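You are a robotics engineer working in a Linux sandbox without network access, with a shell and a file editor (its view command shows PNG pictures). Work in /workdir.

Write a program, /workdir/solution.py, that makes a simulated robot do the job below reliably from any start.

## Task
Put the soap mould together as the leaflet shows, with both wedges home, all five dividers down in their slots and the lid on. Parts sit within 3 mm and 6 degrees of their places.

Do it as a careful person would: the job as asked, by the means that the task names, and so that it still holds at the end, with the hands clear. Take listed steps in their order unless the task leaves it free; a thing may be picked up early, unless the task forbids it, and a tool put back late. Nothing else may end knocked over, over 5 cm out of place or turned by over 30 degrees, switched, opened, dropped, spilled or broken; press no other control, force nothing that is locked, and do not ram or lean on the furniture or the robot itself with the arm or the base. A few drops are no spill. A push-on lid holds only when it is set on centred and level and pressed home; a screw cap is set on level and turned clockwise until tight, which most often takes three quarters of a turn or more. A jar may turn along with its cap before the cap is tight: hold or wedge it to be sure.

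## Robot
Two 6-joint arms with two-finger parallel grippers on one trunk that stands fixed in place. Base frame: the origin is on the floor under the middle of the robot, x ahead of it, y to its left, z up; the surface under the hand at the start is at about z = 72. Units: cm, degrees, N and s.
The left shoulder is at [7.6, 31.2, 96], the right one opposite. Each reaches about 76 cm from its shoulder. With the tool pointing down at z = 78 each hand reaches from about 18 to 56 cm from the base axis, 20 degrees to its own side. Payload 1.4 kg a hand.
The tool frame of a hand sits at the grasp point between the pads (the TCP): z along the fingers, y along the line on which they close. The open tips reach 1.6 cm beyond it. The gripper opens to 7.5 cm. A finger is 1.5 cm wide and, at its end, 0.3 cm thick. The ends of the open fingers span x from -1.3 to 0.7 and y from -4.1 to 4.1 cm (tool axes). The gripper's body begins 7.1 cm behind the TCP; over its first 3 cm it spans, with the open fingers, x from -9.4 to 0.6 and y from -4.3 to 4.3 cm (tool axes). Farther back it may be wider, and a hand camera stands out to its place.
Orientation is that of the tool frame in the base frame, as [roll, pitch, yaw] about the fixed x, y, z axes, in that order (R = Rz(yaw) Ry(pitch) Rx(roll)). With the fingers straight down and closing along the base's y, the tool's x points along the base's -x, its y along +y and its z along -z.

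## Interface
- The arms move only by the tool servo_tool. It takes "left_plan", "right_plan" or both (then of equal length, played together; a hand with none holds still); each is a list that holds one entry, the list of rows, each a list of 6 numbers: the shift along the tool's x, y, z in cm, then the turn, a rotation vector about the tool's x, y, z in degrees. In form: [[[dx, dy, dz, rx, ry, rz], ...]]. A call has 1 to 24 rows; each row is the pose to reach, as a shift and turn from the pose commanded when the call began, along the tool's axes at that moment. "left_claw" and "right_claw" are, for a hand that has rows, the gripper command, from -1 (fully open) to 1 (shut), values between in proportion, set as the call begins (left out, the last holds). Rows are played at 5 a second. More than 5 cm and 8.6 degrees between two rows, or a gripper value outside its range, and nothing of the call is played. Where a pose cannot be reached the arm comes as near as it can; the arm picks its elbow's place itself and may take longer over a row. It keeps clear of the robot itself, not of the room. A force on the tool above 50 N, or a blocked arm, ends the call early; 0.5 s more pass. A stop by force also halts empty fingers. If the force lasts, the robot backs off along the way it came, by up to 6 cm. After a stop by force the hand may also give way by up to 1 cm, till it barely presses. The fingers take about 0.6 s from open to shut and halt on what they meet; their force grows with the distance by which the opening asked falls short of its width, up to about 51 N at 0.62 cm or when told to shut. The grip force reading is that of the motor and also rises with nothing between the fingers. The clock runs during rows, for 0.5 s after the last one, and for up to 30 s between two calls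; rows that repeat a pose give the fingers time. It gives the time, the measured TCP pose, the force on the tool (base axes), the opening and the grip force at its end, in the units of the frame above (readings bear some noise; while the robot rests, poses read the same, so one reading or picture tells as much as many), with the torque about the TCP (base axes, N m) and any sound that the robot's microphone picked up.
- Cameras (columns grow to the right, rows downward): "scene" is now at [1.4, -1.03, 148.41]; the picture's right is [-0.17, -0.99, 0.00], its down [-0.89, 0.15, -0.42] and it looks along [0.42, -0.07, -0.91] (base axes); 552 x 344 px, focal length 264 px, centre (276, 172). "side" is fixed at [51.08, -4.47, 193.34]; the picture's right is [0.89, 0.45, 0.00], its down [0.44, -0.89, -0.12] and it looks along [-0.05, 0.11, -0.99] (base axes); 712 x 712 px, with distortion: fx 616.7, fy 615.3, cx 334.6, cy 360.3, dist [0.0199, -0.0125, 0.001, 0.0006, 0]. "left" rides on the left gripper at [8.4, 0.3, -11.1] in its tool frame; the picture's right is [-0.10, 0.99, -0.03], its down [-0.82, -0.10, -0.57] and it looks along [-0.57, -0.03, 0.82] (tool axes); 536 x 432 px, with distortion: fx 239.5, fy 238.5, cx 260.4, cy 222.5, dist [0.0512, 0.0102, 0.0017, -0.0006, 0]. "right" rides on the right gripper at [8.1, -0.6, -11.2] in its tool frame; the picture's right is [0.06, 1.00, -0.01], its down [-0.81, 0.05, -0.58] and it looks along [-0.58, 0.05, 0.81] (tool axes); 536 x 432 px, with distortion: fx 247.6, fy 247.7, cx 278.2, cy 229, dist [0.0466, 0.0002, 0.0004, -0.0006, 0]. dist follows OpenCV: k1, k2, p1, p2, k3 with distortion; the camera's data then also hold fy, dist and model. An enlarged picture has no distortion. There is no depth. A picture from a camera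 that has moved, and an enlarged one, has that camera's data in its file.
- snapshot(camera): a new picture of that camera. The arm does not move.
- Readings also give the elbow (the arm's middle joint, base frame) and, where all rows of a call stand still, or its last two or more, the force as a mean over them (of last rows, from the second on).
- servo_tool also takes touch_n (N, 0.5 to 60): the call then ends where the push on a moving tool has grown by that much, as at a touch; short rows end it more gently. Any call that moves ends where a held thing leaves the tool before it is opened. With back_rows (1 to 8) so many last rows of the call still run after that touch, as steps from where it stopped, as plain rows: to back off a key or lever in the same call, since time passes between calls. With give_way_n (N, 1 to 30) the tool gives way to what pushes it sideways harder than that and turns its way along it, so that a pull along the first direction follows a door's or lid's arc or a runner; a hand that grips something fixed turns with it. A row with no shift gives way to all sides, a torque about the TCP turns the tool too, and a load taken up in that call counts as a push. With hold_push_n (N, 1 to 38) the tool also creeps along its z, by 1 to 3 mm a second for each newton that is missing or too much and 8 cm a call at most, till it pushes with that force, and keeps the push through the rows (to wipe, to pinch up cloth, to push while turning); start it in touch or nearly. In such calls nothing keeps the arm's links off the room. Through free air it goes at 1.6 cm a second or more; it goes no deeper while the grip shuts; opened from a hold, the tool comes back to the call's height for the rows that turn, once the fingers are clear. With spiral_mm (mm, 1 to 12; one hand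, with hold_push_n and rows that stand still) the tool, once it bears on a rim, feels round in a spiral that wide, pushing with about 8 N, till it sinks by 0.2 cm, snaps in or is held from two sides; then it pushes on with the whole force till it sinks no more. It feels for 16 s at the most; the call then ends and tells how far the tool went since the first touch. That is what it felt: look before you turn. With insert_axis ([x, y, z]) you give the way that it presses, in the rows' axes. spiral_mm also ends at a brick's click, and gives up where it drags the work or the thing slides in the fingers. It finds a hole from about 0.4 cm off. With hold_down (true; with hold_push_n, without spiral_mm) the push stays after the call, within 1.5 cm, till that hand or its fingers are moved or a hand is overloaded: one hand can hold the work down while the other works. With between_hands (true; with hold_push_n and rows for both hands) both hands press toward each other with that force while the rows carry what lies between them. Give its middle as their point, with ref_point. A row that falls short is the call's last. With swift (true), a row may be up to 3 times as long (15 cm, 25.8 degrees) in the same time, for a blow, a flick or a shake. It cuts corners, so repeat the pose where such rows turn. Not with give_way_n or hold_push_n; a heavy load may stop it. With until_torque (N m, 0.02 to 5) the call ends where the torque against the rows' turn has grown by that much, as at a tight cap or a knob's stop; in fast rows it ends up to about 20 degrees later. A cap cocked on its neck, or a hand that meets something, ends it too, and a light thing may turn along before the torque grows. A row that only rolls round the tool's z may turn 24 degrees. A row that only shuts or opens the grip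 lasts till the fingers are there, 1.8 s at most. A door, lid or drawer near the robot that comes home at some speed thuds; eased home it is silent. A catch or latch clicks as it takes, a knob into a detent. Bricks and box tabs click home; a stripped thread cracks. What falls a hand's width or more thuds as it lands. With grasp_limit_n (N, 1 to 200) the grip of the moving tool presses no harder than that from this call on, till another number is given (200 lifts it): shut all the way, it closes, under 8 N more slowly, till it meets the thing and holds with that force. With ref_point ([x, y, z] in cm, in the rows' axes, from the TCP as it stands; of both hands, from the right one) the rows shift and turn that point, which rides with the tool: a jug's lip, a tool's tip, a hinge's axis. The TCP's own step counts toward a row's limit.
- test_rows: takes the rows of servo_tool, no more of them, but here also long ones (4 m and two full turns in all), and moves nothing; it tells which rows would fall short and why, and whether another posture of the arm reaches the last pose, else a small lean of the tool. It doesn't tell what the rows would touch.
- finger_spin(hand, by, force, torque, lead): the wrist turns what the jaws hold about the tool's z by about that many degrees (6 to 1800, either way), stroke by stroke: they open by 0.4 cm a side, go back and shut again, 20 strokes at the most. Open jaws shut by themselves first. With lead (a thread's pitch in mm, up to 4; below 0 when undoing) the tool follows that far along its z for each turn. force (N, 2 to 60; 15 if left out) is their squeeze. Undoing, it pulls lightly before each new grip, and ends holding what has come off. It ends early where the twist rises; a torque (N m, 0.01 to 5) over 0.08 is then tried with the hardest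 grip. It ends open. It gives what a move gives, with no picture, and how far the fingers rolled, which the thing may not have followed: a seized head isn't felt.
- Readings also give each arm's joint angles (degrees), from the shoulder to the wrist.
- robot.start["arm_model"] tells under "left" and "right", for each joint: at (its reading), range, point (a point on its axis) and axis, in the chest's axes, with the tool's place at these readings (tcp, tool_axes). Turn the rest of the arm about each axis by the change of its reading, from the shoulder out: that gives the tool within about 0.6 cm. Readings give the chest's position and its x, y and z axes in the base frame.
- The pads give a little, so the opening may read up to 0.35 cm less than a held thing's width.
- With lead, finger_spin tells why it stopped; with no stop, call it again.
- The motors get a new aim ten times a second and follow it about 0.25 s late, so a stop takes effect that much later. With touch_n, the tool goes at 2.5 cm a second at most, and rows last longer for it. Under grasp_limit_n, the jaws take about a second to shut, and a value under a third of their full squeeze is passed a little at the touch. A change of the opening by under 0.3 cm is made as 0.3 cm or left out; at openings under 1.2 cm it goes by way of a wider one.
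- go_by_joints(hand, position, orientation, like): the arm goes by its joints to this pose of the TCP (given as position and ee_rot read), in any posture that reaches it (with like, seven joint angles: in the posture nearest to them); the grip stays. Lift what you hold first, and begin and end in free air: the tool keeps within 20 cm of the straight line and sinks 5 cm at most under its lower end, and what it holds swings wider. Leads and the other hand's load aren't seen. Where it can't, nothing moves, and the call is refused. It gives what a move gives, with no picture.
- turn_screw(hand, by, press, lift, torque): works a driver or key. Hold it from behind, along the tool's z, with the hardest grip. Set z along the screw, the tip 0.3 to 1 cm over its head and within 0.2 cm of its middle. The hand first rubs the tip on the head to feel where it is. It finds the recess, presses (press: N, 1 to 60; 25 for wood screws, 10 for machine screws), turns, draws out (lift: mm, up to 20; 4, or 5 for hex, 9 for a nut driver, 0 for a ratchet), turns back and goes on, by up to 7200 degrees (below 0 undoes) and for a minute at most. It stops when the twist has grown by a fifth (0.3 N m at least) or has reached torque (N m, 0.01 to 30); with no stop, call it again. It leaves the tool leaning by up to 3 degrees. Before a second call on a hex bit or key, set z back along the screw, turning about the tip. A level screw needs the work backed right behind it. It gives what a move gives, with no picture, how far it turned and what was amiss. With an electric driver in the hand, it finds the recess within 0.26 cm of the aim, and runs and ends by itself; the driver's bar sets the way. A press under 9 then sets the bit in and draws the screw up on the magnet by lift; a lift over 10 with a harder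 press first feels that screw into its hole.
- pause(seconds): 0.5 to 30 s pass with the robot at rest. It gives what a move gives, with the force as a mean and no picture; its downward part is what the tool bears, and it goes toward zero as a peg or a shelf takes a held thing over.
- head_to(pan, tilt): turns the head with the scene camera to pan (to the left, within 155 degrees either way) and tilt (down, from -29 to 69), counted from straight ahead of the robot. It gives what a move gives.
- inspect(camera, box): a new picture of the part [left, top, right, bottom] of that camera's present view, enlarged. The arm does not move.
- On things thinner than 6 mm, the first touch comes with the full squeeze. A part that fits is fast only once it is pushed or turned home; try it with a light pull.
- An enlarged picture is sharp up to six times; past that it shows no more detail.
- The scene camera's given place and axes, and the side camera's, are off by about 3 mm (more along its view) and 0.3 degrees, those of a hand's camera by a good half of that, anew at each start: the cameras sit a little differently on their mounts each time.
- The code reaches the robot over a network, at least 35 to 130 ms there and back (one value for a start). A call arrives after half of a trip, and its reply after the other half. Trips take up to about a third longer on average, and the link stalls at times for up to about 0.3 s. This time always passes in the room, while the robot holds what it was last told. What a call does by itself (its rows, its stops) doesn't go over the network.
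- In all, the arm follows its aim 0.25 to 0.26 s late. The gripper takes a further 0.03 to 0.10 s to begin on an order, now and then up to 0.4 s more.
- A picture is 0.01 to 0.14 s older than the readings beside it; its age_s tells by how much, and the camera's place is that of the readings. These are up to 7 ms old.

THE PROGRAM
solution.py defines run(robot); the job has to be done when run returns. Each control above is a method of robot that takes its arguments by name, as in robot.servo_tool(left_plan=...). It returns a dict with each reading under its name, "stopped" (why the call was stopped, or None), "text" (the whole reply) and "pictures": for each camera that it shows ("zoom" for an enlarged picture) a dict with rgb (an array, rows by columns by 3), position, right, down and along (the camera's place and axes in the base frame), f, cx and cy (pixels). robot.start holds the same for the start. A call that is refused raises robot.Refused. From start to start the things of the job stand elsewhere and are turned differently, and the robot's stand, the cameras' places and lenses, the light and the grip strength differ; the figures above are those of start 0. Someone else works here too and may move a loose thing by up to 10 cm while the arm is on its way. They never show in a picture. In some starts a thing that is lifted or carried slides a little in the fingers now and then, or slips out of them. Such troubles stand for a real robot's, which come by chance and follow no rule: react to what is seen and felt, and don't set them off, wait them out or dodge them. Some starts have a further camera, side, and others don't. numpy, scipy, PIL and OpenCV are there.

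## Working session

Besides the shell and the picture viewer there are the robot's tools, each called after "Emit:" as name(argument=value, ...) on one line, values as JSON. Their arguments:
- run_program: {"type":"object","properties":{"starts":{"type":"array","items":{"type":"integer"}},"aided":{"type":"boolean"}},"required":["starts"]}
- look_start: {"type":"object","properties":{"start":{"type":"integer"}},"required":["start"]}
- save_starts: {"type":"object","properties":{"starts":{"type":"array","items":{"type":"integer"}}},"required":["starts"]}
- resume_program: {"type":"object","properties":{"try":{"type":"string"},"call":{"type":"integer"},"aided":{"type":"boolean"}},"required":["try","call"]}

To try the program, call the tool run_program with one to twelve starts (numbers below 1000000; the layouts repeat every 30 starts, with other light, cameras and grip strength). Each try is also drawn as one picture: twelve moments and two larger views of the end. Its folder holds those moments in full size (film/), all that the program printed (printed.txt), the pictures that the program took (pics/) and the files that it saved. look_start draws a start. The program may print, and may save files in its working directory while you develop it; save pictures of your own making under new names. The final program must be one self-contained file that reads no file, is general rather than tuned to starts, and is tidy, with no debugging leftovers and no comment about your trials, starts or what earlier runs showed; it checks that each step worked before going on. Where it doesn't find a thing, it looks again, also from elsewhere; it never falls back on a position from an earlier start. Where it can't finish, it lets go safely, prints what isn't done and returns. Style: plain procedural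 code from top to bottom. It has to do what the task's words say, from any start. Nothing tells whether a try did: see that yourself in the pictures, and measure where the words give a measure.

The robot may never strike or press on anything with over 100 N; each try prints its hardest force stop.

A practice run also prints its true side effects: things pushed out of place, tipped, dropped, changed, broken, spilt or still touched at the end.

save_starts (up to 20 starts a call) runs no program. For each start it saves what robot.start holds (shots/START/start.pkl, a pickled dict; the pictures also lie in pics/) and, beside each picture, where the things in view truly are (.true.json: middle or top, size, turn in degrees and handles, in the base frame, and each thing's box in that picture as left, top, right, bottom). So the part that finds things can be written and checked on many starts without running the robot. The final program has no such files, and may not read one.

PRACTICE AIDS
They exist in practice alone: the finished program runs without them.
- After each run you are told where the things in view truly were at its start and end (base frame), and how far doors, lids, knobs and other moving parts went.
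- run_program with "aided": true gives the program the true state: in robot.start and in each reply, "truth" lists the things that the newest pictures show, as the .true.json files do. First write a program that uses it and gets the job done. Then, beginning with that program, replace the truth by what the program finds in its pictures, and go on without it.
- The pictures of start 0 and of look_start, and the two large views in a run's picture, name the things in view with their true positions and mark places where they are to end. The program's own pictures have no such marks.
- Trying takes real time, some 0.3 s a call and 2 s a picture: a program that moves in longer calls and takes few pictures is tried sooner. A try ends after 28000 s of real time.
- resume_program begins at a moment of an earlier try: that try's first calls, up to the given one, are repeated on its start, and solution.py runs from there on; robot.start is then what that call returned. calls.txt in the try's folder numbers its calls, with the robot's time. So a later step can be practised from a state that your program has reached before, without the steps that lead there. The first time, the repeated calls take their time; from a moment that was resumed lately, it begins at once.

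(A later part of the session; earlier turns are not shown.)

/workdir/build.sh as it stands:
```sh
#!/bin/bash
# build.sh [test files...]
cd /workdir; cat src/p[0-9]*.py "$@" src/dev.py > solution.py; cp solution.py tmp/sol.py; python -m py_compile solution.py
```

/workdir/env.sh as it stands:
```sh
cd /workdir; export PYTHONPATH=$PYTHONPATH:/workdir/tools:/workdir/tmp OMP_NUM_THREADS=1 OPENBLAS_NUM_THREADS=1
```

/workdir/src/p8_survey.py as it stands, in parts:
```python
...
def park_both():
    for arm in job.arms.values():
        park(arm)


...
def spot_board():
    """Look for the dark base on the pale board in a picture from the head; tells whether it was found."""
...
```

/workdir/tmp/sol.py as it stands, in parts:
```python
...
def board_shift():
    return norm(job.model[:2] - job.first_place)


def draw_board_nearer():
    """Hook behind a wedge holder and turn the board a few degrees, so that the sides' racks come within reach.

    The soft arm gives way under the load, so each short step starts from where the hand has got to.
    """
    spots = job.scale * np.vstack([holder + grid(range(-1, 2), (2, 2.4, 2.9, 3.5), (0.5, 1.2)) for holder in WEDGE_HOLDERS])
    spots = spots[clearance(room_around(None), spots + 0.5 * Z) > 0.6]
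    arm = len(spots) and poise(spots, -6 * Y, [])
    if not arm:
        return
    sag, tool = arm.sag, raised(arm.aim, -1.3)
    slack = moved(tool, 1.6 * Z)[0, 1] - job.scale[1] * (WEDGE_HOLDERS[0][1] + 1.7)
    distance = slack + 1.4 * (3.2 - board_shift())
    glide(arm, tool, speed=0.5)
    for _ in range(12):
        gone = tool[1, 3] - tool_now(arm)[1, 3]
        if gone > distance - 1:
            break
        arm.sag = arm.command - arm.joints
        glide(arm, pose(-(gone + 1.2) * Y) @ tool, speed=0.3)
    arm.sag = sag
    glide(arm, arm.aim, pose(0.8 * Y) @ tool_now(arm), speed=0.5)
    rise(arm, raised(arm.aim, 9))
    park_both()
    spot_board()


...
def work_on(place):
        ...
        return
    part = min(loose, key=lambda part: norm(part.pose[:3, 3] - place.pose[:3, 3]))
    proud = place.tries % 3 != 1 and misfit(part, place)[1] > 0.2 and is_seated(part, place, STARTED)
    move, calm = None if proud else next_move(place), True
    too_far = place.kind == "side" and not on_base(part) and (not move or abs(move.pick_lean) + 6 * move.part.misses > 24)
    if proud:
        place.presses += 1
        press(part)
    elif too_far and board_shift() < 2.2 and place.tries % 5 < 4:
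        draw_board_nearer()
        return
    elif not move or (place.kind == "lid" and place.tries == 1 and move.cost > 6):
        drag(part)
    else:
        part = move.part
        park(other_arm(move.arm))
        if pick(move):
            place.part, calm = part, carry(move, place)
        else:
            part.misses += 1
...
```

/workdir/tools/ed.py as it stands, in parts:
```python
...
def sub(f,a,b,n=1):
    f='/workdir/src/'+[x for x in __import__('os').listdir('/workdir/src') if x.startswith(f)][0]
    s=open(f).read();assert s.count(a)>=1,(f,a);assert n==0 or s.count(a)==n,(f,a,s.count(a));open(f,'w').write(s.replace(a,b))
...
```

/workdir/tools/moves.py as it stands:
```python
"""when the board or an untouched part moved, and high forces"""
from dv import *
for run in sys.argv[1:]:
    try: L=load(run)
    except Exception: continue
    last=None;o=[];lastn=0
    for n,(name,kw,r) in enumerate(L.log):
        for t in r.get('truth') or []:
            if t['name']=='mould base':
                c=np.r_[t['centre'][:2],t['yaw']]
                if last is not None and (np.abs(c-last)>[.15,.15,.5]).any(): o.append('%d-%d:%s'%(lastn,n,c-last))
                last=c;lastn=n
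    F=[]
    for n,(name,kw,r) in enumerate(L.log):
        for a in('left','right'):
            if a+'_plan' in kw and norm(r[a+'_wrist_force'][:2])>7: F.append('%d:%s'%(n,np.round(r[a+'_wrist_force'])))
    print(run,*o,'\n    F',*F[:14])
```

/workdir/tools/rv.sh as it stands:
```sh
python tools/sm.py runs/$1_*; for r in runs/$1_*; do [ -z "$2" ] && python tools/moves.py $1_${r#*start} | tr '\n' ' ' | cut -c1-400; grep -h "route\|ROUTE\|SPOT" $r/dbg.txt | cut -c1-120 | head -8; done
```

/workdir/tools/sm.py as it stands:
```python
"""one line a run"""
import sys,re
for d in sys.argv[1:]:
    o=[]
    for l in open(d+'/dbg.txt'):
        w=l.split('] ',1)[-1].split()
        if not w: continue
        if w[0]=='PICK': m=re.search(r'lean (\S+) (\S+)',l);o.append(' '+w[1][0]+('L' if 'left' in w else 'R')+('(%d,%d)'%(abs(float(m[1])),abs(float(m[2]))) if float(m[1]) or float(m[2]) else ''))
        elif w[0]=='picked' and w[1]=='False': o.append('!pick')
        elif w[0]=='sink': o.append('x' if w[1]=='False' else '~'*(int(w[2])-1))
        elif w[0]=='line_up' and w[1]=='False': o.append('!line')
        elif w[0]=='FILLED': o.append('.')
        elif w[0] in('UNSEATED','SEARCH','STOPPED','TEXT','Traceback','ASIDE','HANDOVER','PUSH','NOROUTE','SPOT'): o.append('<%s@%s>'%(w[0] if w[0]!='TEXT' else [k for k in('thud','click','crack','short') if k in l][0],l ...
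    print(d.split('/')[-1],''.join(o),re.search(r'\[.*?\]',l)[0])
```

```bash
. /workdir/env.sh; cd /workdir; cat src/p7_motion.py src/p8_survey.py
```

```text
# ---------------------------------------------------------------- room to move in

CELL = 0.2
MAP_CORNER, MAP_SIZE = np.array([-52.0, -34.0]), np.array([520, 300])
TALL_THINGS = 30


def cells(points):
    index = np.clip(((points[..., :2] - MAP_CORNER) / CELL + 0.5).astype(int), 0, MAP_SIZE - 1)
    return index[..., 0], index[..., 1]


def height_map(bodies):
    """Top heights over the table. The leaflet and other tall things stand beside and behind the board."""
    x, y = MAP_CORNER[:, None, None] + CELL * np.indices(MAP_SIZE)
    beyond = ((np.abs(x) > 45 * job.scale[0]) & (y > -32)) | (y > 22) | ((y > 13) & (x < -15))
    heights = np.where(beyond, TALL_THINGS, -1.1)
    for shape, frame in bodies:
        for corners, planes in zip(shape.pieces, shape.planes @ inv(frame)):
            i, j = cells(moved(frame, corners))
            window = np.s_[i.min():i.max() + 1, j.min():j.max() + 1]
            rise = np.where(np.abs(planes[:, 2]) < 1e-4, 1e-4, planes[:, 2])
            slack = CELL / 2 * norm(planes[:, :2], axis=1) - planes[:, 3]
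            z = (slack - x[window][..., None] * planes[:, 0] - y[window][..., None] * planes[:, 1]) / rise
            top, bottom = z[..., rise > 0].min(-1), z[..., rise < 0].max(-1)
            heights[window] = np.maximum(heights[window], np.where(top >= bottom, top, -9))
    return heights


def headroom(heights, points):
    return (points[..., 2] - heights[cells(points)]).min(-1)


def hand_points(opening):
    return np.vstack([moved(frame, np.vstack([shape.rim, shape.skin, *shape.pieces]))
                      for shape, frame in hand_bodies(np.eye(4), opening)])


def strain(joints):
    """A cost that grows toward the joints' limits and is endless at them."""
    margin = np.minimum(joints - JOINT_LOW, JOINT_HIGH - joints)
    return np.where(margin.min(-1) > 3, 4 * np.exp(-np.abs(margin) / [4, 4, 6, 4, 8, 4]).sum(-1), np.inf)


def near_body(arm, tools):
    """How far the hand stays from the robot's own deck and shoulder."""
    centres = np.array([(8.4, 0, -11.5), (-5, 4, -7.5), (-5, -4, -7.5), (-4.4, 0, -16.6), (0, 0, -2)])
    x, y, z = np.moveaxis(moved(mould_frame(job.model) @ tools, centres), -1, 0)
    deck = np.hypot(np.maximum(x - 13, 0), np.maximum(z - 83.5, 0))
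    shoulder = norm([x - arm.shoulder[0], y - arm.shoulder[1], np.maximum(z - 99.5, 0)], axis=0) - 1.6
    return (np.minimum(deck, shoulder) - [6.8, 10.5, 10.5, 9.8, 5.5]).min(-1)


def effort(arm, tools):
    """The strain, and costs for coming near the robot's body or where the other hand waits."""
    x, y, _ = np.moveaxis((mould_frame(job.model) @ tools)[..., :3, 3], -1, 0)
    across, gap = -arm.side * y, near_body(arm, tools)
    crowding = np.maximum(across, 0) / 4 + np.maximum(3 - gap, 0)
    return strain(joints_for(arm, tools)) + np.where((across < np.maximum(15, x - 30)) & (gap > 0), crowding, np.inf)


# ---------------------------------------------------------------- moving

OPEN = 7.5


def read_pose(reply, name):
    turn = Rotation.from_euler("xyz", reply[name + "_ee_rot"], degrees=True).as_rotvec(degrees=True)
    return pose(reply[name + "_position"], turn)


def take_readings(reply):
    """Tells whether the hands still have what they held."""
    kept = True
    for arm in job.arms.values():
        arm.joints = inverse(arm, read_pose(reply, arm.name))
        arm.opening = reply[arm.name + "_opening"]
        arm.force = reply[arm.name + "_wrist_force"] @ mould_frame(job.model)[:3, :3]
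        if arm.held:
            arm.held.pose = tool_now(arm) @ arm.hold
            if arm.opening < 0.1:
                arm.held, kept = None, False
    return kept


def other_arm(arm):
    return job.arms["left" if arm.name == "right" else "right"]


def play(arm, path, opening=None, **options):
    """Send the arm through a path of joint readings; tells whether it ran to the end.

    arm.sag is how far the command has to lead the readings.
    """
    path = np.vstack([arm.command, np.clip(np.array(path) + arm.sag, STRETCHED, JOINT_HIGH)])
    tools = forward(arm, path)
    steps = difference(tools[1:], tools[:-1])
    lengths = norm(steps[:, :3], axis=1) / 4.2, norm(steps[:, 3:], axis=1) / 7.8, np.abs(np.diff(path, axis=0)).max(1) / 12
    splits = 1 + np.max(lengths, 0).astype(int)
    path = np.vstack([np.linspace(a, b, n + 1)[1:] for a, b, n in zip(path, path[1:], splits)])
    if opening is not None:
        options[arm.name + "_claw"] = float(np.clip(1 - 2 * opening / OPEN, -1, 1))
    for chunk in np.array_split(path, 1 + (len(path) - 1) // 22):
        rows = difference(inv(forward(arm, arm.command)) @ forward(arm, chunk), np.eye(4))
        reply = job.robot.servo_tool(**{arm.name + "_plan": [rows.tolist()]}, **options)
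        kept, arm.command = take_readings(reply), chunk[-1]
        if reply["stopped"] or "out of reach" in reply["text"]:
            arm.command, arm.in_step, kept = arm.joints + (0 if reply["stopped"] else arm.sag), False, False
        if not kept:
            arm.aim = tool_now(arm)
            return False
    return True


def get_in_step(arm):
    """After a stop the commanded pose is known only roughly; in free air it can be set anew."""
    tool = forward(arm, arm.command)
    angles = Rotation.from_matrix(tool[:3, :3]).as_euler("xyz", degrees=True)
    try:
        take_readings(job.robot.go_by_joints(hand=arm.name, position=tool[:3, 3].tolist(), orientation=angles.tolist()))
    except job.robot.Refused:
        return
    arm.in_step = True


def paced(arm, corners, speed):
    """Rows along a polyline of joint readings, easing in and out; speed is in cm a row."""
    fine = np.vstack([np.linspace(a, b, 20) for a, b in zip(corners, corners[1:])])
    tools = forward(arm, fine)
    steps = difference(tools[1:], tools[:-1])
    rows = np.cumsum([0, *np.maximum(norm(steps[:, :3], axis=1) / speed, norm(steps[:, 3:], axis=1) / 7.5)])
    count = int(rows[-1]) + 3
    pace = np.minimum(np.minimum(np.arange(1, count + 1), np.arange(count, 0, -1)), 3)
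    marks = np.append(np.cumsum(pace) / pace.sum(), 1) * rows[-1]
    return np.column_stack([np.interp(marks, rows, joint) for joint in fine.T])


def load_points(arm, opening):
    """Points on the hand and on what it holds, in the tool frame."""
    points = [hand_points(opening)[::3]]
    if arm.held:
        points.append(moved(arm.hold, job.shapes[arm.held.kind].rim[:150]) - arm.droop * tool_now(arm)[2, :3])
    return np.vstack(points)


def route(arm, goal, opening):
    """The corners, as joint readings, of a short path to goal that stays above everything; None if all would hit something."""
    ends, other, count = np.array([arm.command - arm.sag, joints_for(arm, goal)]), other_arm(arm), 60
    points, heights = load_points(arm, opening), height_map(scenery(arm.held, other.held))
    wide, tight = ndimage.maximum_filter(heights, 17), ndimage.maximum_filter(heights * (heights < TALL_THINGS), 5)
    other_hand = KDTree(moved(tool_now(other), load_points(other, other.opening)))
    mean = np.clip([[0.8, 0.2], [0.2, 0.8]] @ ends, JOINT_LOW, JOINT_HIGH)
    scatter = np.abs(ends[1] - ends[0]) * 0.15 + [3, 8, 8, 5, 3, 0]
    share = np.linspace(0, 1, 10, endpoint=False)[:, None]
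    for width in 3 * [1, 0.7, 0.5, 0.3]:
        vias = mean + width * scatter * job.rng.normal(size=(count, 2, 6))
        vias[:9] = joints_for(arm, raised(tool_at(arm, mean), width * grid((0, 4, 10), (0, 4, 10))[..., None]))
        vias[9:12] = joints_for(arm, raised(tool_at(arm, ends), width * np.reshape((4, 8, 14), (3, 1, 1))))
        corners = np.insert(np.clip(vias, JOINT_LOW + 4, JOINT_HIGH - 4), (0, 2), ends, 1)
        paths = (corners[:, :-1, None] * (1 - share) + corners[:, 1:, None] * share).reshape(count, -1, 6)
        tools = tool_at(arm, np.concatenate([paths, corners[:, -1:]], 1))
        swept = moved(tools, points)
        apart = other_hand.query(swept[:, :, ::9], distance_upper_bound=9)[0].min(-1)
        gap = np.min([headroom(wide, swept), 2 + near_body(arm, tools), apart - 6], 0)
        clear = headroom(tight, swept) > 0.2
        risk = 1 + 2 * np.clip(3 - gap, 0, 7) ** 2 + 400 * ~clear
        steps = norm(np.diff(swept[:, :, ::20], axis=1), axis=-1).max(-1)
        best = np.argmin((steps * np.maximum(risk[:, 1:], risk[:, :-1])).sum(1))
        mean = corners[best, 1:3]
        if width < 0.4 and clear[best, clear[best].argmax():].all():
            return corners[best]
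    return None


def travel(arm, goal, opening=None):
    """Bring the tool to goal through the air; tells whether it got there."""
    if not arm.in_step:
        get_in_step(arm)
    corners = route(arm, goal, arm.opening if opening is None else opening)
    if corners is None:
        return False
    arm.trim, arm.aim = np.eye(4), goal
    return play(arm, paced(arm, corners, 4 if arm.held is None else 3), opening)


def line(start, end, speed):
    """Tool poses along a straight line, without the first."""
    step = difference(end, start)
    count = 1 + int(max(norm(step[:3]) / speed, norm(step[3:]) / (4 * speed)))
    return twist(np.arange(1, count + 1)[:, None] / count * step, start[:3, 3]) @ start


def glide(arm, *goals, speed=1.0, opening=None, **options):
    """Move the tool along straight lines through the goals, as far as they are in reach; tells whether it got there."""
    tools = np.concatenate([line(a, b, speed) for a, b in zip((arm.aim, *goals), (*goals, goals[-1]))])
    path, short = joints_for(arm, inv(arm.trim) @ tools), difference(within_reach(arm, tools), tools)
    reach = np.cumprod((norm(short[:, :3], axis=1) < 1.2) & (norm(short[:, 3:], axis=1) < 3)).sum()
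    if reach == 0:
        return False
    arm.aim = tools[reach - 1]
    return play(arm, path[:reach], opening, **options) and reach == len(path)


def raised(frame, height):
    return pose(height * Z) @ frame


# ---------------------------------------------------------------- getting to know the workplace

def start_job(robot):
    job.robot, job.rng = robot, np.random.default_rng(0)
    job.model, job.fixes, job.parts, job.arms, job.colours = np.zeros(len(MODEL_SPREAD)), [], [], {}, {}
    job.head, job.head_trim = given_pose(robot.start["pictures"]["scene"]), np.eye(4)
    make_shapes()
    for name, side, first in (("left", 1, 11), ("right", -1, 29)):
        mount = inv(read_pose(robot.start, name)) @ given_pose(robot.start["pictures"][name])
        job.arms[name] = Record(name=name, side=side, shoulder=np.array([6.0, 30 * side, 96]), terms=slice(first, first + 18),
                                given_mount=mount, mount=mount, trim=np.eye(4), sag=np.zeros(6), held=None, droop=0, in_step=True, setbacks=[])
    take_readings(robot.start)
    height = 11 + min(robot.start[name + "_position"][2] for name in job.arms)
    for arm in job.arms.values():
        arm.command = arm.joints
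        above = forward(arm, arm.joints) @ turned(Y, -20)
        above[2, 3] = height
        aside = pose((28, 50 * arm.side, height)) @ turned(Z, 42 * arm.side) @ turned(Y, 150)
        play(arm, paced(arm, [arm.joints, inverse(arm, above), inverse(arm, aside)], 4), OPEN)


def aimed_tools(arm, eyes, target, pitch, roll):
    """Tool poses with the camera at the eyes and the target pitch degrees above the picture's middle."""
    along = unit(target - eyes)
    axis = np.cross(Z, along)
    cameras = pose(eyes, unit(axis) * np.degrees(np.arccos(along[..., 2:]))) @ turned(Z, roll) @ turned(X, -pitch)
    return cameras @ inv(arm.mount)


def park_joints(arm):
    """High up at the robot's side, where the hand doesn't hide the board and its camera sees the mould."""
    eyes = moved(inv(mould_frame(job.model)), job.rng.uniform((12, 34, 0), (40, 62, 0), (6000, 3)) * [1, arm.side, 1])
    eyes[:, 2] = job.rng.uniform(34, 48, len(eyes))
    tools = aimed_tools(arm, eyes, 3 * Z, 24, job.rng.uniform(0, 360, len(eyes)))
    joints = joints_for(arm, tools)
    points = moved(tools, hand_points(OPEN)[::12])
    head = camera_now("scene")[:3, 3]
    shadow = head + (points - head) * head[2] / (head[2] - points[..., 2:])
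    hides = np.minimum(42 - np.abs(shadow[..., 0]), shadow[..., 1] + 22).max(1)
    low = TALL_THINGS + 2 - points[..., 2].min(1)
    inward = 30 - (arm.side * moved(mould_frame(job.model), points)[..., 1]).min(1)
    cost = effort(arm, tools) + np.abs(joints[:, 5]) / 100 + norm(eyes, axis=1) / 20 + np.maximum([hides / 3, 2 * low, inward], 0).sum(0)
    return joints[np.argmin(cost)]


def park(arm):
    if np.abs(arm.park - arm.joints).max() > 6:
        travel(arm, tool_at(arm, arm.park))


def park_both():
    for arm in job.arms.values():
        park(arm)


def viewpoint(arm, target, direction, distance, clearance):
    """A tool pose that shows target from about that direction."""
    count = 3000
    directions = unit(unit(np.array(direction, float)) + 0.3 * job.rng.normal(size=(count, 3)))
    eyes = target + directions * distance * job.rng.uniform(1, 1.25, (count, 1))
    tools = aimed_tools(arm, eyes, target, 21, job.rng.uniform(0, 360, count))
    joints = joints_for(arm, tools)
    points = moved(tools, hand_points(OPEN)[::5])
    gap = headroom(ndimage.maximum_filter(height_map(scenery()), 31), points)
    gap = np.minimum(gap - 3, points[..., 2].min(1) - clearance)
    cost = effort(arm, tools) + 5 * norm(directions - unit(np.array(direction, float)), axis=1) + 3 * np.maximum(-gap, 0)
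    return tools[np.argmin(cost + np.abs(joints - arm.joints).max(1) / 100)]


def spot_board():
    """Look for the dark base on the pale board in a picture from the head; tells whether it was found."""
    base = grid(np.linspace(-10, 10, 7), np.linspace(-6.5, 6.5, 5), [2.5])
    pale = np.vstack([grid(np.linspace(-12, 12, 7), (-11, -15, -19), [0]), grid((-14, 14.5), np.linspace(-8, 8, 5), [0]),
                      grid(np.linspace(-10, 10, 5), [12], [0])])
    pattern = np.append(-np.ones(len(base)), np.ones(len(pale)))
    trials = grid(np.arange(30, 80, 1.5), np.arange(-42, 42, 1.5), np.arange(62, 88, 6), np.arange(-130, -49, 5))
    before = job.model.copy()
    job.model[:4], job.head_trim = 0, np.eye(4)
    view = photograph("scene")
    light = cv2.GaussianBlur(view.image[..., 1], (0, 0), 1.2)
    match = []
    for chunk in np.array_split(trials, 30):
        values = lookup(light, project(view, moved(mould_frame(chunk), np.vstack([base, pale]))))
        match.extend(values @ (pattern - pattern.mean()) / (values.std(1) + 0.15))
    match = np.array(match)
    for _ in range(3):
        job.model[:4] = best = trials[match.argmax()]
        match[norm(trials[:, :2] - best[:2], axis=1) < 8] = -np.inf
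        close = photograph("scene", -5 * Y, 26)
        if close is None:
            continue
        for _ in range(3):
            close.pose = camera_now("scene")
            move_mould_frame(align([close], scenery(), [], 0 * Z, np.array([1.2, 2, 3]), np.array([0.3, 0.3, 2.5]), 0.03).motion)
        close.pose = camera_now("scene")
        if locate(close, 0 * Z, 0.4, 0.3) and (close.share > 0.6 or not job.fixes):
            job.model = before if job.fixes else job.model
            learn_from(close, 0 * Z)
            return True
    job.model = before
    return False


def find_board():
    for pan, tilt in ((0, 58), (25, 58), (-25, 58), (0, 45)):
        take_readings(job.robot.head_to(pan=pan, tilt=tilt))
        if spot_board():
            return True
    return False


def survey():
    """Calibrate both arms and the shapes' scale on views from several sides; gives those views."""
    views = []
    for arm in job.arms.values():
        s = -arm.side
        wishes = (((0, -2, 2), (0.3 * s, -0.6, 1)), ((0, -2, 2), (0.8 * s, -0.3, 1)), ((4 * s, -9, 1), (-0.4 * s, -0.5, 1)),
                  ((21 * s, -9, 2), (-0.5 * s, -0.2, 1)), ((23 * s, 0, 2), (0, -0.5, 1)), ((23 * s, -10, 2), (0.25 * s, -0.3, 1)))
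        error = 3.0
        for target, direction in np.array(wishes, float):
            travel(arm, viewpoint(arm, target, direction, 28, 13))
            view = photograph(arm.name, target, 17)
            if view is None:
                continue
            views.append(view)
            if locate(view, target, 0.7 * error, error) and view.share > 0.52:
                learn_from(view, target)
                error = 1.0
                fit = align([view], scenery(), [], target, 0.5, 0.5, 0.04 if abs(target[0]) < 10 and len(views) < 3 else 1e-6)
                rescale(views, fit.taller)
        arm.park = park_joints(arm)
        park(arm)
    of_mould = [view for view in views if abs(view.target[0]) < 10 and view.share > 0.52]
    rescale(views, np.median([0] + [align([v], scenery(), [], v.target, 0.5, 0.5, 0.02).taller for v in of_mould]))
    views += [photograph("scene", np.array([x, -4.0, 2]), 16) for x in (0, -24, 24)]
    views += [photograph(name, -4 * Y, 20) for name in job.arms]
    return [view for view in views if view is not None]


def forget(part):
    job.parts = [other for other in job.parts if other is not part]


def missing(kind):
    return COUNTS[kind] - sum(part.kind == kind for part in job.parts)


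def find_parts(views):
    """Parts that are found help to locate the views, and better views to find the parts."""
    for _ in range(2):
        for view in views:
            view.pose = camera_at(view.camera, view.reading, job.model)
        located = [view for view in views if locate(view, view.target, 0.7, 0.7) and view.share > 0.5]
        job.fixes = []
        for view in located:
            learn_from(view, view.target)
        rescale(views, 0)
        job.head_trim = np.eye(4)
        for part in job.parts:
            fit = refit(part, located, 0.15, 1.5)
            part.pose, part.quality = fit.pose, fit.quality
            if fit.quality < 0.65:
                forget(part)
        for kind, (x, y, radius) in STORES.items():
            for _ in range(missing(kind)):
                hunt(kind, located, job.scale * (x, y, 2), radius)
```

```bash
. /workdir/env.sh; cd /workdir; cat tools/ed.py 2>/dev/null || find . -name ed.py; python - <<'E'
from ed import *
sub('p9c','''    elif too_far and board_shift() < 2.2 and place.tries % 5 < 4:
        draw_board_nearer()
        return
''','''    elif too_far and board_shift() < 2.2 and place.tries % 5 < 4 and draw_board_nearer():
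        return
''')
sub('p9b','''so that the sides' racks come within reach.

    The soft arm gives way under the load, so each short step starts from where the hand has got to.
''','''so that the sides' racks come within reach.

    Tells whether that was done. The soft arm gives way under the load, so each short step starts from where the hand has got to.
''')
sub('p9b','''    if not arm:
        return
    sag, tool''','''    if not arm:
        return False
    sag, tool''')
sub('p9b','''    park_both()
    spot_board()
''','''    park_both()
    spot_board()
    return True
''')
E
./build.sh; cp -r src bak/src_034
```

```text
import re
def sub(f,a,b,n=1):
    f='/workdir/src/'+[x for x in __import__('os').listdir('/workdir/src') if x.startswith(f)][0]
    s=open(f).read();assert s.count(a)>=1,(f,a);assert n==0 or s.count(a)==n,(f,a,s.count(a));open(f,'w').write(s.replace(a,b))
def fn(f,text,name=None):
    """replace top-level functions by name (first def in text decides the place)"""
    f='/workdir/src/'+[x for x in __import__('os').listdir('/workdir/src') if x.startswith(f)][0]
    name=name or re.search(r'^def (\w+)',text,re.M).group(1);s=open(f).read()
    m=re.search(r'^def %s\(.*?\n\n\n(?=\S|\Z)'%name,s,re.M|re.S);assert m,name
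    open(f,'w').write(s[:m.start()]+text.strip('\n')+'\n\n\n'+s[m.end():])
def rm(f,name):
    f='/workdir/src/'+[x for x in __import__('os').listdir('/workdir/src') if x.startswith(f)][0]
    s=open(f).read();m=re.search(r'^def %s\(.*?\n\n\n(?=\S|\Z)'%name,s,re.M|re.S);assert m,name
    open(f,'w').write(s[:m.start()]+s[m.end():])
```

Emit:
run_program(starts=[186,45,161,87,156,103], aided=true)

```text
start 186: the program ran to its end; ended at 1006 s after 756 calls; force stops 0; side effects: none; picture: runs/034_start186/film.png
truly, at the start (base frame, cm): slotted side middle [68.4, 6.0, 80.9], turned 76.0 degrees; slotted side middle [62.9, 7.4, 80.9], turned 76.0 degrees; end board middle [54.8, 15.6, 80.3], turned 76.0 degrees; end board middle [52.7, 7.9, 80.3], turned 62.0 degrees; divider middle [41.5, -29.0, 80.3], turned 78.0 degrees; divider middle [41.7, -34.0, 80.3], turned 67.0 degrees; divider middle [42.1, -38.1, 80.3], turned 63.0 degrees; divider middle [38.1, -40.8, 80.3], turned 89.0 degrees; divider middle [36.2, -48.5, 80.3], turned 84.0 degrees; wedge middle [49.0, -5.7, 78.3], turned -110.0 degrees; wedge middle [55.4, -2.5, 78.8], turned -142.0 degrees; mould lid middle [53.6, -49.1, 79.7], turned -139.0 degrees; mould board middle [52.7, -16.7, 78.6], turned -104.0 degrees; mould base middle [58.1, -18.0, 80.0], turned -104.0 degrees
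truly, at the end (base frame, cm): slotted side middle [51.8, -15.8, 82.4], turned 79.0 degrees; slotted side middle [60.5, -17.6, 82.4], turned -101.0 degrees; end board middle [54.6, -25.2, 83.0], turned -101.0 degrees; end board middle [57.8, -8.3, 83.0], turned 79.0 degrees; divider middle [56.7, -14.1, 83.0], turned 79.0 degrees; divider middle [55.2, -22.1, 83.0], turned 78.0 degrees; divider middle [55.7, -19.4, 83.0], turned 78.0 degrees; divider middle [56.2, -16.7, 83.0], turned 79.0 degrees; divider middle [57.2, -11.4, 83.0], turned 79.0 degrees; wedge middle [51.0, -9.5, 81.6], turned -101.0 degrees; wedge middle [48.7, -21.5, 81.6], turned -101.0 degrees; mould lid middle [56.2, -16.7, 87.0], turned -101.0 degrees; mould base middle [56.1, -16.7, 80.0], turned -101.0 degrees; mould board middle [50.5, -15.7, 78.6], turned -101.0 degrees
truly, parts that move: brown carton back bottom flap turns from 90 (shut) to 0 (open) degrees: 0 at the start, 0 to 0 on the way, 0 at the end; brown carton left bottom flap turns from 90 (shut) to 0 (open) degrees: 0 at the start, 0 to 0 on the way, 0 at the end; brown carton front bottom flap turns from 90 (shut) to 0 (open) degrees: 0 at the start, 0 to 0 on the way, 0 at the end

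start 45: the program ran to its end; ended at 889 s after 711 calls; force stops 0; side effects: none; picture: runs/034_start45/film.png
truly, at the start (base frame, cm): slotted side middle [66.2, 8.2, 73.0], turned 85.0 degrees; slotted side middle [60.5, 8.7, 73.0], turned 85.0 degrees; end board middle [51.2, 15.8, 72.4], turned 85.0 degrees; end board middle [50.7, 10.6, 72.4], turned 85.0 degrees; divider middle [47.3, -31.8, 72.4], turned 92.0 degrees; divider middle [42.3, -38.1, 72.4], turned 75.0 degrees; divider middle [44.4, -41.3, 72.4], turned 85.0 degrees; divider middle [44.7, -46.6, 72.4], turned 87.0 degrees; divider middle [43.6, -49.2, 72.4], turned 85.0 degrees; wedge middle [49.6, -11.3, 70.8], turned 124.0 degrees; wedge middle [49.2, -1.2, 72.1], turned -95.0 degrees; mould lid middle [64.4, -52.6, 71.5], turned -7.0 degrees; roll-on deodorant middle [63.1, 30.9, 73.9], turned -171.0 degrees
truly, at the end (base frame, cm): slotted side middle [51.6, -16.4, 74.6], turned 89.0 degrees; slotted side middle [60.5, -16.6, 74.6], turned -91.0 degrees; end board middle [55.9, -25.2, 75.2], turned -92.0 degrees; end board middle [56.2, -7.8, 75.2], turned 88.0 degrees; divider middle [56.2, -11.0, 75.2], turned 88.0 degrees; divider middle [56.1, -13.8, 75.2], turned 88.0 degrees; divider middle [55.9, -22.0, 75.2], turned 88.0 degrees; divider middle [56.0, -19.2, 75.2], turned 88.0 degrees; divider middle [56.1, -16.5, 75.2], turned 88.0 degrees; wedge middle [49.5, -22.6, 73.7], turned -91.0 degrees; wedge middle [49.7, -10.2, 73.7], turned -91.0 degrees; mould lid middle [56.2, -16.5, 79.1], turned 89.0 degrees; roll-on deodorant middle [63.1, 30.9, 73.9], turned -171.0 degrees; mould board middle [50.3, -16.5, 70.7], turned -91.0 degrees;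 mould base middle [56.0, -16.5, 72.1], turned -91.0 degrees
truly, parts that move: brown carton back bottom flap turns from 90 (shut) to 0 (open) degrees: 0 at the start, 0 to 0 on the way, 0 at the end; brown carton back wall turns from 90 (shut) to 0 (open) degrees: 178 at the start, 178 to 178 on the way, 178 at the end

start 161: the program ran to its end; ended at 1064 s after 807 calls; force stops 0; side effects: none; picture: runs/034_start161/film.png
truly, at the start (base frame, cm): slotted side middle [65.5, 12.5, 78.9], turned 86.0 degrees; slotted side middle [59.9, 12.9, 78.9], turned 86.0 degrees; end board middle [50.5, 19.7, 78.4], turned 86.0 degrees; end board middle [50.1, 14.5, 78.4], turned 86.0 degrees; divider middle [46.4, -27.2, 78.4], turned 74.0 degrees; divider middle [45.1, -34.3, 78.4], turned 92.0 degrees; divider middle [45.2, -36.6, 78.4], turned 86.0 degrees; divider middle [46.8, -39.4, 78.4], turned 85.0 degrees; divider middle [45.1, -42.7, 78.4], turned 82.0 degrees; wedge middle [55.0, 9.1, 77.0], turned 168.0 degrees; wedge middle [47.7, -10.6, 77.0], turned -24.0 degrees; mould lid middle [67.0, -46.5, 77.5], turned 81.0 degrees; conditioner bottle middle [58.2, 38.8, 83.8], turned 10.0 degrees; shampoo flask middle [51.8, -67.5, 79.9], turned 167.0 degrees
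truly, at the end (base frame, cm): slotted side middle [55.3, -12.5, 80.5], turned 86.0 degrees; slotted side middle [64.0, -13.2, 80.5], turned -94.0 degrees; end board middle [59.1, -21.4, 81.0], turned -95.0 degrees; end board middle [60.3, -4.3, 81.0], turned 85.0 degrees; divider middle [60.0, -7.4, 81.0], turned 85.0 degrees; divider middle [59.5, -15.5, 81.0], turned 85.0 degrees; divider middle [59.7, -12.8, 81.0], turned 85.0 degrees; divider middle [59.3, -18.3, 81.0], turned 85.0 degrees; divider middle [59.9, -10.2, 81.0], turned 85.0 degrees; wedge middle [52.9, -18.5, 79.6], turned -94.0 degrees; wedge middle [53.7, -6.3, 79.6], turned -94.0 degrees; mould lid middle [59.8, -12.8, 84.8], turned 86.0 degrees; conditioner bottle middle [58.2, 38.8, 83.8], turned 10.0 degrees

start 87: the program ran to its end; ended at 1320 s after 924 calls; force stops 0; side effects: none; picture: runs/034_start87/film.png
truly, at the start (base frame, cm): slotted side middle [67.8, 23.7, 79.2], turned 90.0 degrees; slotted side middle [62.2, 23.7, 79.2], turned 90.0 degrees; end board middle [52.5, 29.8, 78.6], turned 90.0 degrees; end board middle [52.4, 24.7, 78.6], turned 90.0 degrees; divider middle [49.5, -16.1, 78.6], turned 76.0 degrees; divider middle [51.6, -21.3, 78.6], turned 89.0 degrees; divider middle [51.2, -25.1, 78.6], turned 89.0 degrees; divider middle [51.9, -28.1, 78.6], turned 88.0 degrees; divider middle [50.7, -34.3, 78.6], turned 90.0 degrees; wedge middle [56.5, 19.3, 77.2], turned 136.0 degrees; wedge middle [51.8, 1.3, 77.2], turned -84.0 degrees; mould lid middle [69.3, -31.4, 78.1], turned 167.0 degrees; toothpaste tube middle [50.2, -55.4, 82.4], turned -72.0 degrees; shampoo flask middle [63.7, -56.0, 80.6], turned -116.0 degrees
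truly, at the end (base frame, cm): slotted side middle [57.4, -1.6, 80.7], turned 92.0 degrees; slotted side middle [66.2, -1.4, 80.7], turned -88.0 degrees; end board middle [61.6, 7.1, 81.3], turned 92.0 degrees; end board middle [62.2, -10.0, 81.3], turned -88.0 degrees; divider middle [61.7, 3.9, 81.3], turned 92.0 degrees; divider middle [62.1, -6.9, 81.3], turned 91.0 degrees; divider middle [62.0, -4.1, 81.3], turned 91.0 degrees; divider middle [61.9, -1.5, 81.3], turned 91.0 degrees; divider middle [61.8, 1.3, 81.3], turned 91.0 degrees; wedge middle [55.7, -7.7, 79.9], turned -88.0 degrees; wedge middle [55.3, 4.3, 79.9], turned -88.0 degrees; mould lid middle [61.9, -1.5, 85.2], turned -88.0 degrees; toothpaste tube middle [50.2, -55.4, 82.4], turned -72.0 degrees

start 156: the program ran to its end; ended at 964 s after 724 calls; force stops 0; side effects: none; picture: runs/034_start156/film.png
truly, at the start (base frame, cm): slotted side middle [68.4, 6.0, 80.9], turned 76.0 degrees; slotted side middle [62.9, 7.4, 80.9], turned 76.0 degrees; end board middle [54.8, 15.6, 80.3], turned 76.0 degrees; end board middle [52.7, 7.9, 80.3], turned 62.0 degrees; divider middle [41.5, -29.0, 80.3], turned 78.0 degrees; divider middle [41.7, -34.0, 80.3], turned 67.0 degrees; divider middle [42.1, -38.1, 80.3], turned 63.0 degrees; divider middle [38.1, -40.8, 80.3], turned 89.0 degrees; divider middle [36.2, -48.5, 80.3], turned 84.0 degrees; wedge middle [49.2, -5.8, 78.3], turned -108.0 degrees; wedge middle [55.4, -2.5, 78.8], turned -142.0 degrees; mould lid middle [53.6, -49.1, 79.7], turned -139.0 degrees; mould board middle [52.7, -16.7, 78.6], turned -104.0 degrees; mould base middle [58.1, -18.0, 80.0], turned -104.0 degrees
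truly, at the end (base frame, cm): slotted side middle [50.9, -16.1, 82.4], turned 80.0 degrees; slotted side middle [59.5, -17.7, 82.4], turned -100.0 degrees; end board middle [53.7, -25.4, 83.0], turned -101.0 degrees; end board middle [56.8, -8.5, 83.0], turned 79.0 degrees; divider middle [55.7, -14.2, 83.0], turned 79.0 degrees; divider middle [54.3, -22.2, 83.0], turned 79.0 degrees; divider middle [54.8, -19.6, 83.0], turned 79.0 degrees; divider middle [55.2, -16.9, 83.0], turned 79.0 degrees; divider middle [56.2, -11.6, 83.0], turned 79.0 degrees; wedge middle [50.0, -9.7, 81.6], turned -100.0 degrees; wedge middle [47.9, -21.8, 81.6], turned -100.0 degrees; mould lid middle [55.2, -16.9, 87.0], turned -100.0 degrees; toothpaste tube middle [21.9, -63.7, 84.0], turned -156.0 degrees
truly, parts that move: brown carton left bottom flap turns from 90 (shut) to 0 (open) degrees: 0 at the start, 0 to 0 on the way, 0 at the end; brown carton front bottom flap turns from 90 (shut) to 0 (open) degrees: 0 at the start, 0 to 0 on the way, 0 at the end; brown carton back bottom flap turns from 90 (shut) to 0 (open) degrees: 0 at the start, 0 to 0 on the way, 0 at the end

start 103: the program ran to its end; ended at 1013 s after 719 calls; force stops 0; side effects: none; picture: runs/034_start103/film.png
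truly, at the start (base frame, cm): slotted side middle [65.7, 24.5, 79.3], turned 92.0 degrees; slotted side middle [59.8, 24.2, 79.3], turned 92.0 degrees; end board middle [49.2, 30.2, 78.7], turned 92.0 degrees; end board middle [49.4, 24.8, 78.7], turned 92.0 degrees; divider middle [49.2, -19.1, 78.7], turned 92.0 degrees; divider middle [48.2, -26.5, 78.7], turned 93.0 degrees; divider middle [50.5, -31.0, 78.7], turned 84.0 degrees; divider middle [50.4, -33.4, 78.7], turned 92.0 degrees; divider middle [50.2, -36.2, 78.7], turned 88.0 degrees; wedge middle [49.4, 17.9, 78.4], turned -88.0 degrees; wedge middle [53.7, 19.9, 77.2], turned 24.0 degrees; mould lid middle [73.2, -28.4, 78.1], turned -32.0 degrees; mould board middle [56.5, -3.0, 77.0], turned -88.0 degrees; mould base middle [62.4, -2.7, 78.4], turned -88.0 degrees
truly, at the end (base frame, cm): slotted side middle [57.9, -2.9, 80.9], turned 92.0 degrees; slotted side middle [67.2, -2.6, 80.9], turned -88.0 degrees; end board middle [63.0, -11.8, 81.5], turned -88.0 degrees; end board middle [62.2, 6.2, 81.5], turned 92.0 degrees; divider middle [62.4, 2.9, 81.5], turned 92.0 degrees; divider middle [62.8, -8.5, 81.5], turned 92.0 degrees; divider middle [62.5, 0.1, 81.5], turned 92.0 degrees; divider middle [62.7, -5.6, 81.5], turned 92.0 degrees; divider middle [62.6, -2.8, 81.5], turned 92.0 degrees; wedge middle [55.6, 3.4, 80.0], turned -88.0 degrees; wedge middle [56.1, -9.5, 80.0], turned -88.0 degrees; mould lid middle [62.7, -2.7, 85.4], turned -88.0 degrees
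```

```bash
. /workdir/env.sh; cd /workdir; bash tools/rv.sh 034; grep -h "DRAW\|Traceback" runs/034_*/dbg.txt; cat runs/034_*/printed.txt
```

```text
034_start103  sL(12,42)~~~. sL(18,0) sL. eL~~~. eL eR~~. wL. wL<STOPPED@349><SEARCH@349> wL wR. dR~. dR~. dRx~. dR~. dR~.<PUSH@668> lR. [719 p326 t1012 c176 w1631]
034_start156  sR(12,0)<HANDOVER@62> sR(0,12)~~~.<SPOT@165> sR(18,0). eL~. eL eR. wR wR. wR wL wR. dR. dR. dR. dR~. dRx. lR. [724 p318 t964 c183 w1519]
034_start161  sL(12,0) sR(0,24). sL(24,0) sR. eL. eL eR. wR wL wR. wL wL wR. dR. dR. dR~~~. dR. dR.<PUSH@746> lR. [807 p361 t1063 c195 w1623]
034_start186  sR(18,0) sR(0,12)~~~.<SPOT@137> sR(30,0)<STOPPED@155>!pick sR(24,0). eLxx. eL eR. wR wR. wR wL wR. dR. dR. dR. dR~. dR. lR. [756 p328 t1005 c177 w1586]
034_start45  sL(12,0) sR(0,12)x~~~~.<SPOT@152> sR(18,0). eR. eL eR. wR. wR wL wR. dR. dR. dR~. dR. dR. lR!line!pick lR. [711 p318 t889 c170 w1401]
034_start87  sL(24,42).<SPOT@107> sL(24,0)~. eL~. eL eR~. wR wL. wL wR. dL!line!pick dR!line!pick<SEARCH@443> dR<HANDOVER@469>. dRx~~~. dR!pick dR dR. dR!pick dR dR~. dR dR.<PUSH@829><SEARCH@841> lR<STOPPED@870><SEARCH@870> lR. [924 p407 t1319 c233 w2031]
034_103      F 506:[7. 4. 1.] 
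[5 p2 t9 c2 w9]  route left None gap 29.6 13.9 44 13.9 zone -0.4 1
034_156 154-155:[-0.6  0.1  1. ] 155-156:[-0.2  0.1  0. ] 156-157:[-0.8  0.3  1. ] 157-158:[-0.4  0.2  1. ] 158-159:[-1.   0.4  1. ]      F 9:[ 6. -4.  1.] 157:[ 8. -5. -2.] 179:[-8. -4. -1.] 
[165 p68 t274 c90 w499] SPOT True [  54.96  -16.7    77.78 -100.02]
034_161      F 
034_186 126-127:[-1.1  0.9  2. ] 128-129:[-0.8  0.3  1. ]      F 124:[ 9. -6. -2.] 125:[12. -5. -3.] 126:[10. -6. -2.] 127:[ 8. -4.  1.] 128:[10. -5.  2.] 130:[10. -6.  1.] 131:[ 9. -4.  1.] 140:[7. 2. 0.] 
[113 p48 t195 c77 w391]  route left None gap 33.58 0.74 44 0.74 zone 1.3 0
[137 p52 t231 c79 w442] SPOT True [  55.89  -16.46   77.75 -100.66]
034_45 141-142:[-0.8  0.1  1. ] 142-143:[-0.2  0.1  0. ] 143-144:[-1.2  0.3  1. ] 145-146:[-1.3  0.5  2. ]      F 105:[-8. -2.  4.] 120:[-8. -1.  2.] 
[131 p54 t217 c72 w397]  route left None gap 33.0 0.98 44 0.98 zone 2.95 0
[152 p58 t252 c74 w440] SPOT True [ 55.69 -16.6   69.68 -90.9 ]
034_87 96-97:[-1.7  0.5  2. ]      F 51:[-8.  3. -2.] 92:[ 8. -1. -0.] 93:[ 9.  0. -2.] 94:[ 8. -1. -3.] 95:[10.  0. -3.] 96:[14. -1. -4.] 97:[ 9. -0.  3.] 98:[11.  1. -2.] 99:[13.  0.  0.] 100:[13.  1. -2.] 907:[ 7.  3. -1.] 
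[107 p40 t200 c77 w392] SPOT True [ 62.01  -2.4   75.87 -88.76]
[433 p184 t645 c141 w1057]  route left None gap 0.22 0.22 0 33.4 zone 1.19 0
[678 p295 t994 c192 w1580]  route right None gap 3.82 0.54 44 0.54 zone 0.55 0
[146 p64 t243 c87 w460] DRAW [  58.    -17.86   77.72 -103.98]
[113 p48 t195 c77 w390] DRAW [  58.01  -17.87   77.72 -103.9 ]
[131 p54 t217 c71 w396] DRAW [ 59.24 -17.53  69.63 -95.31]
[81 p36 t156 c74 w334] DRAW [ 63.75  -2.91  75.81 -91.04]
```

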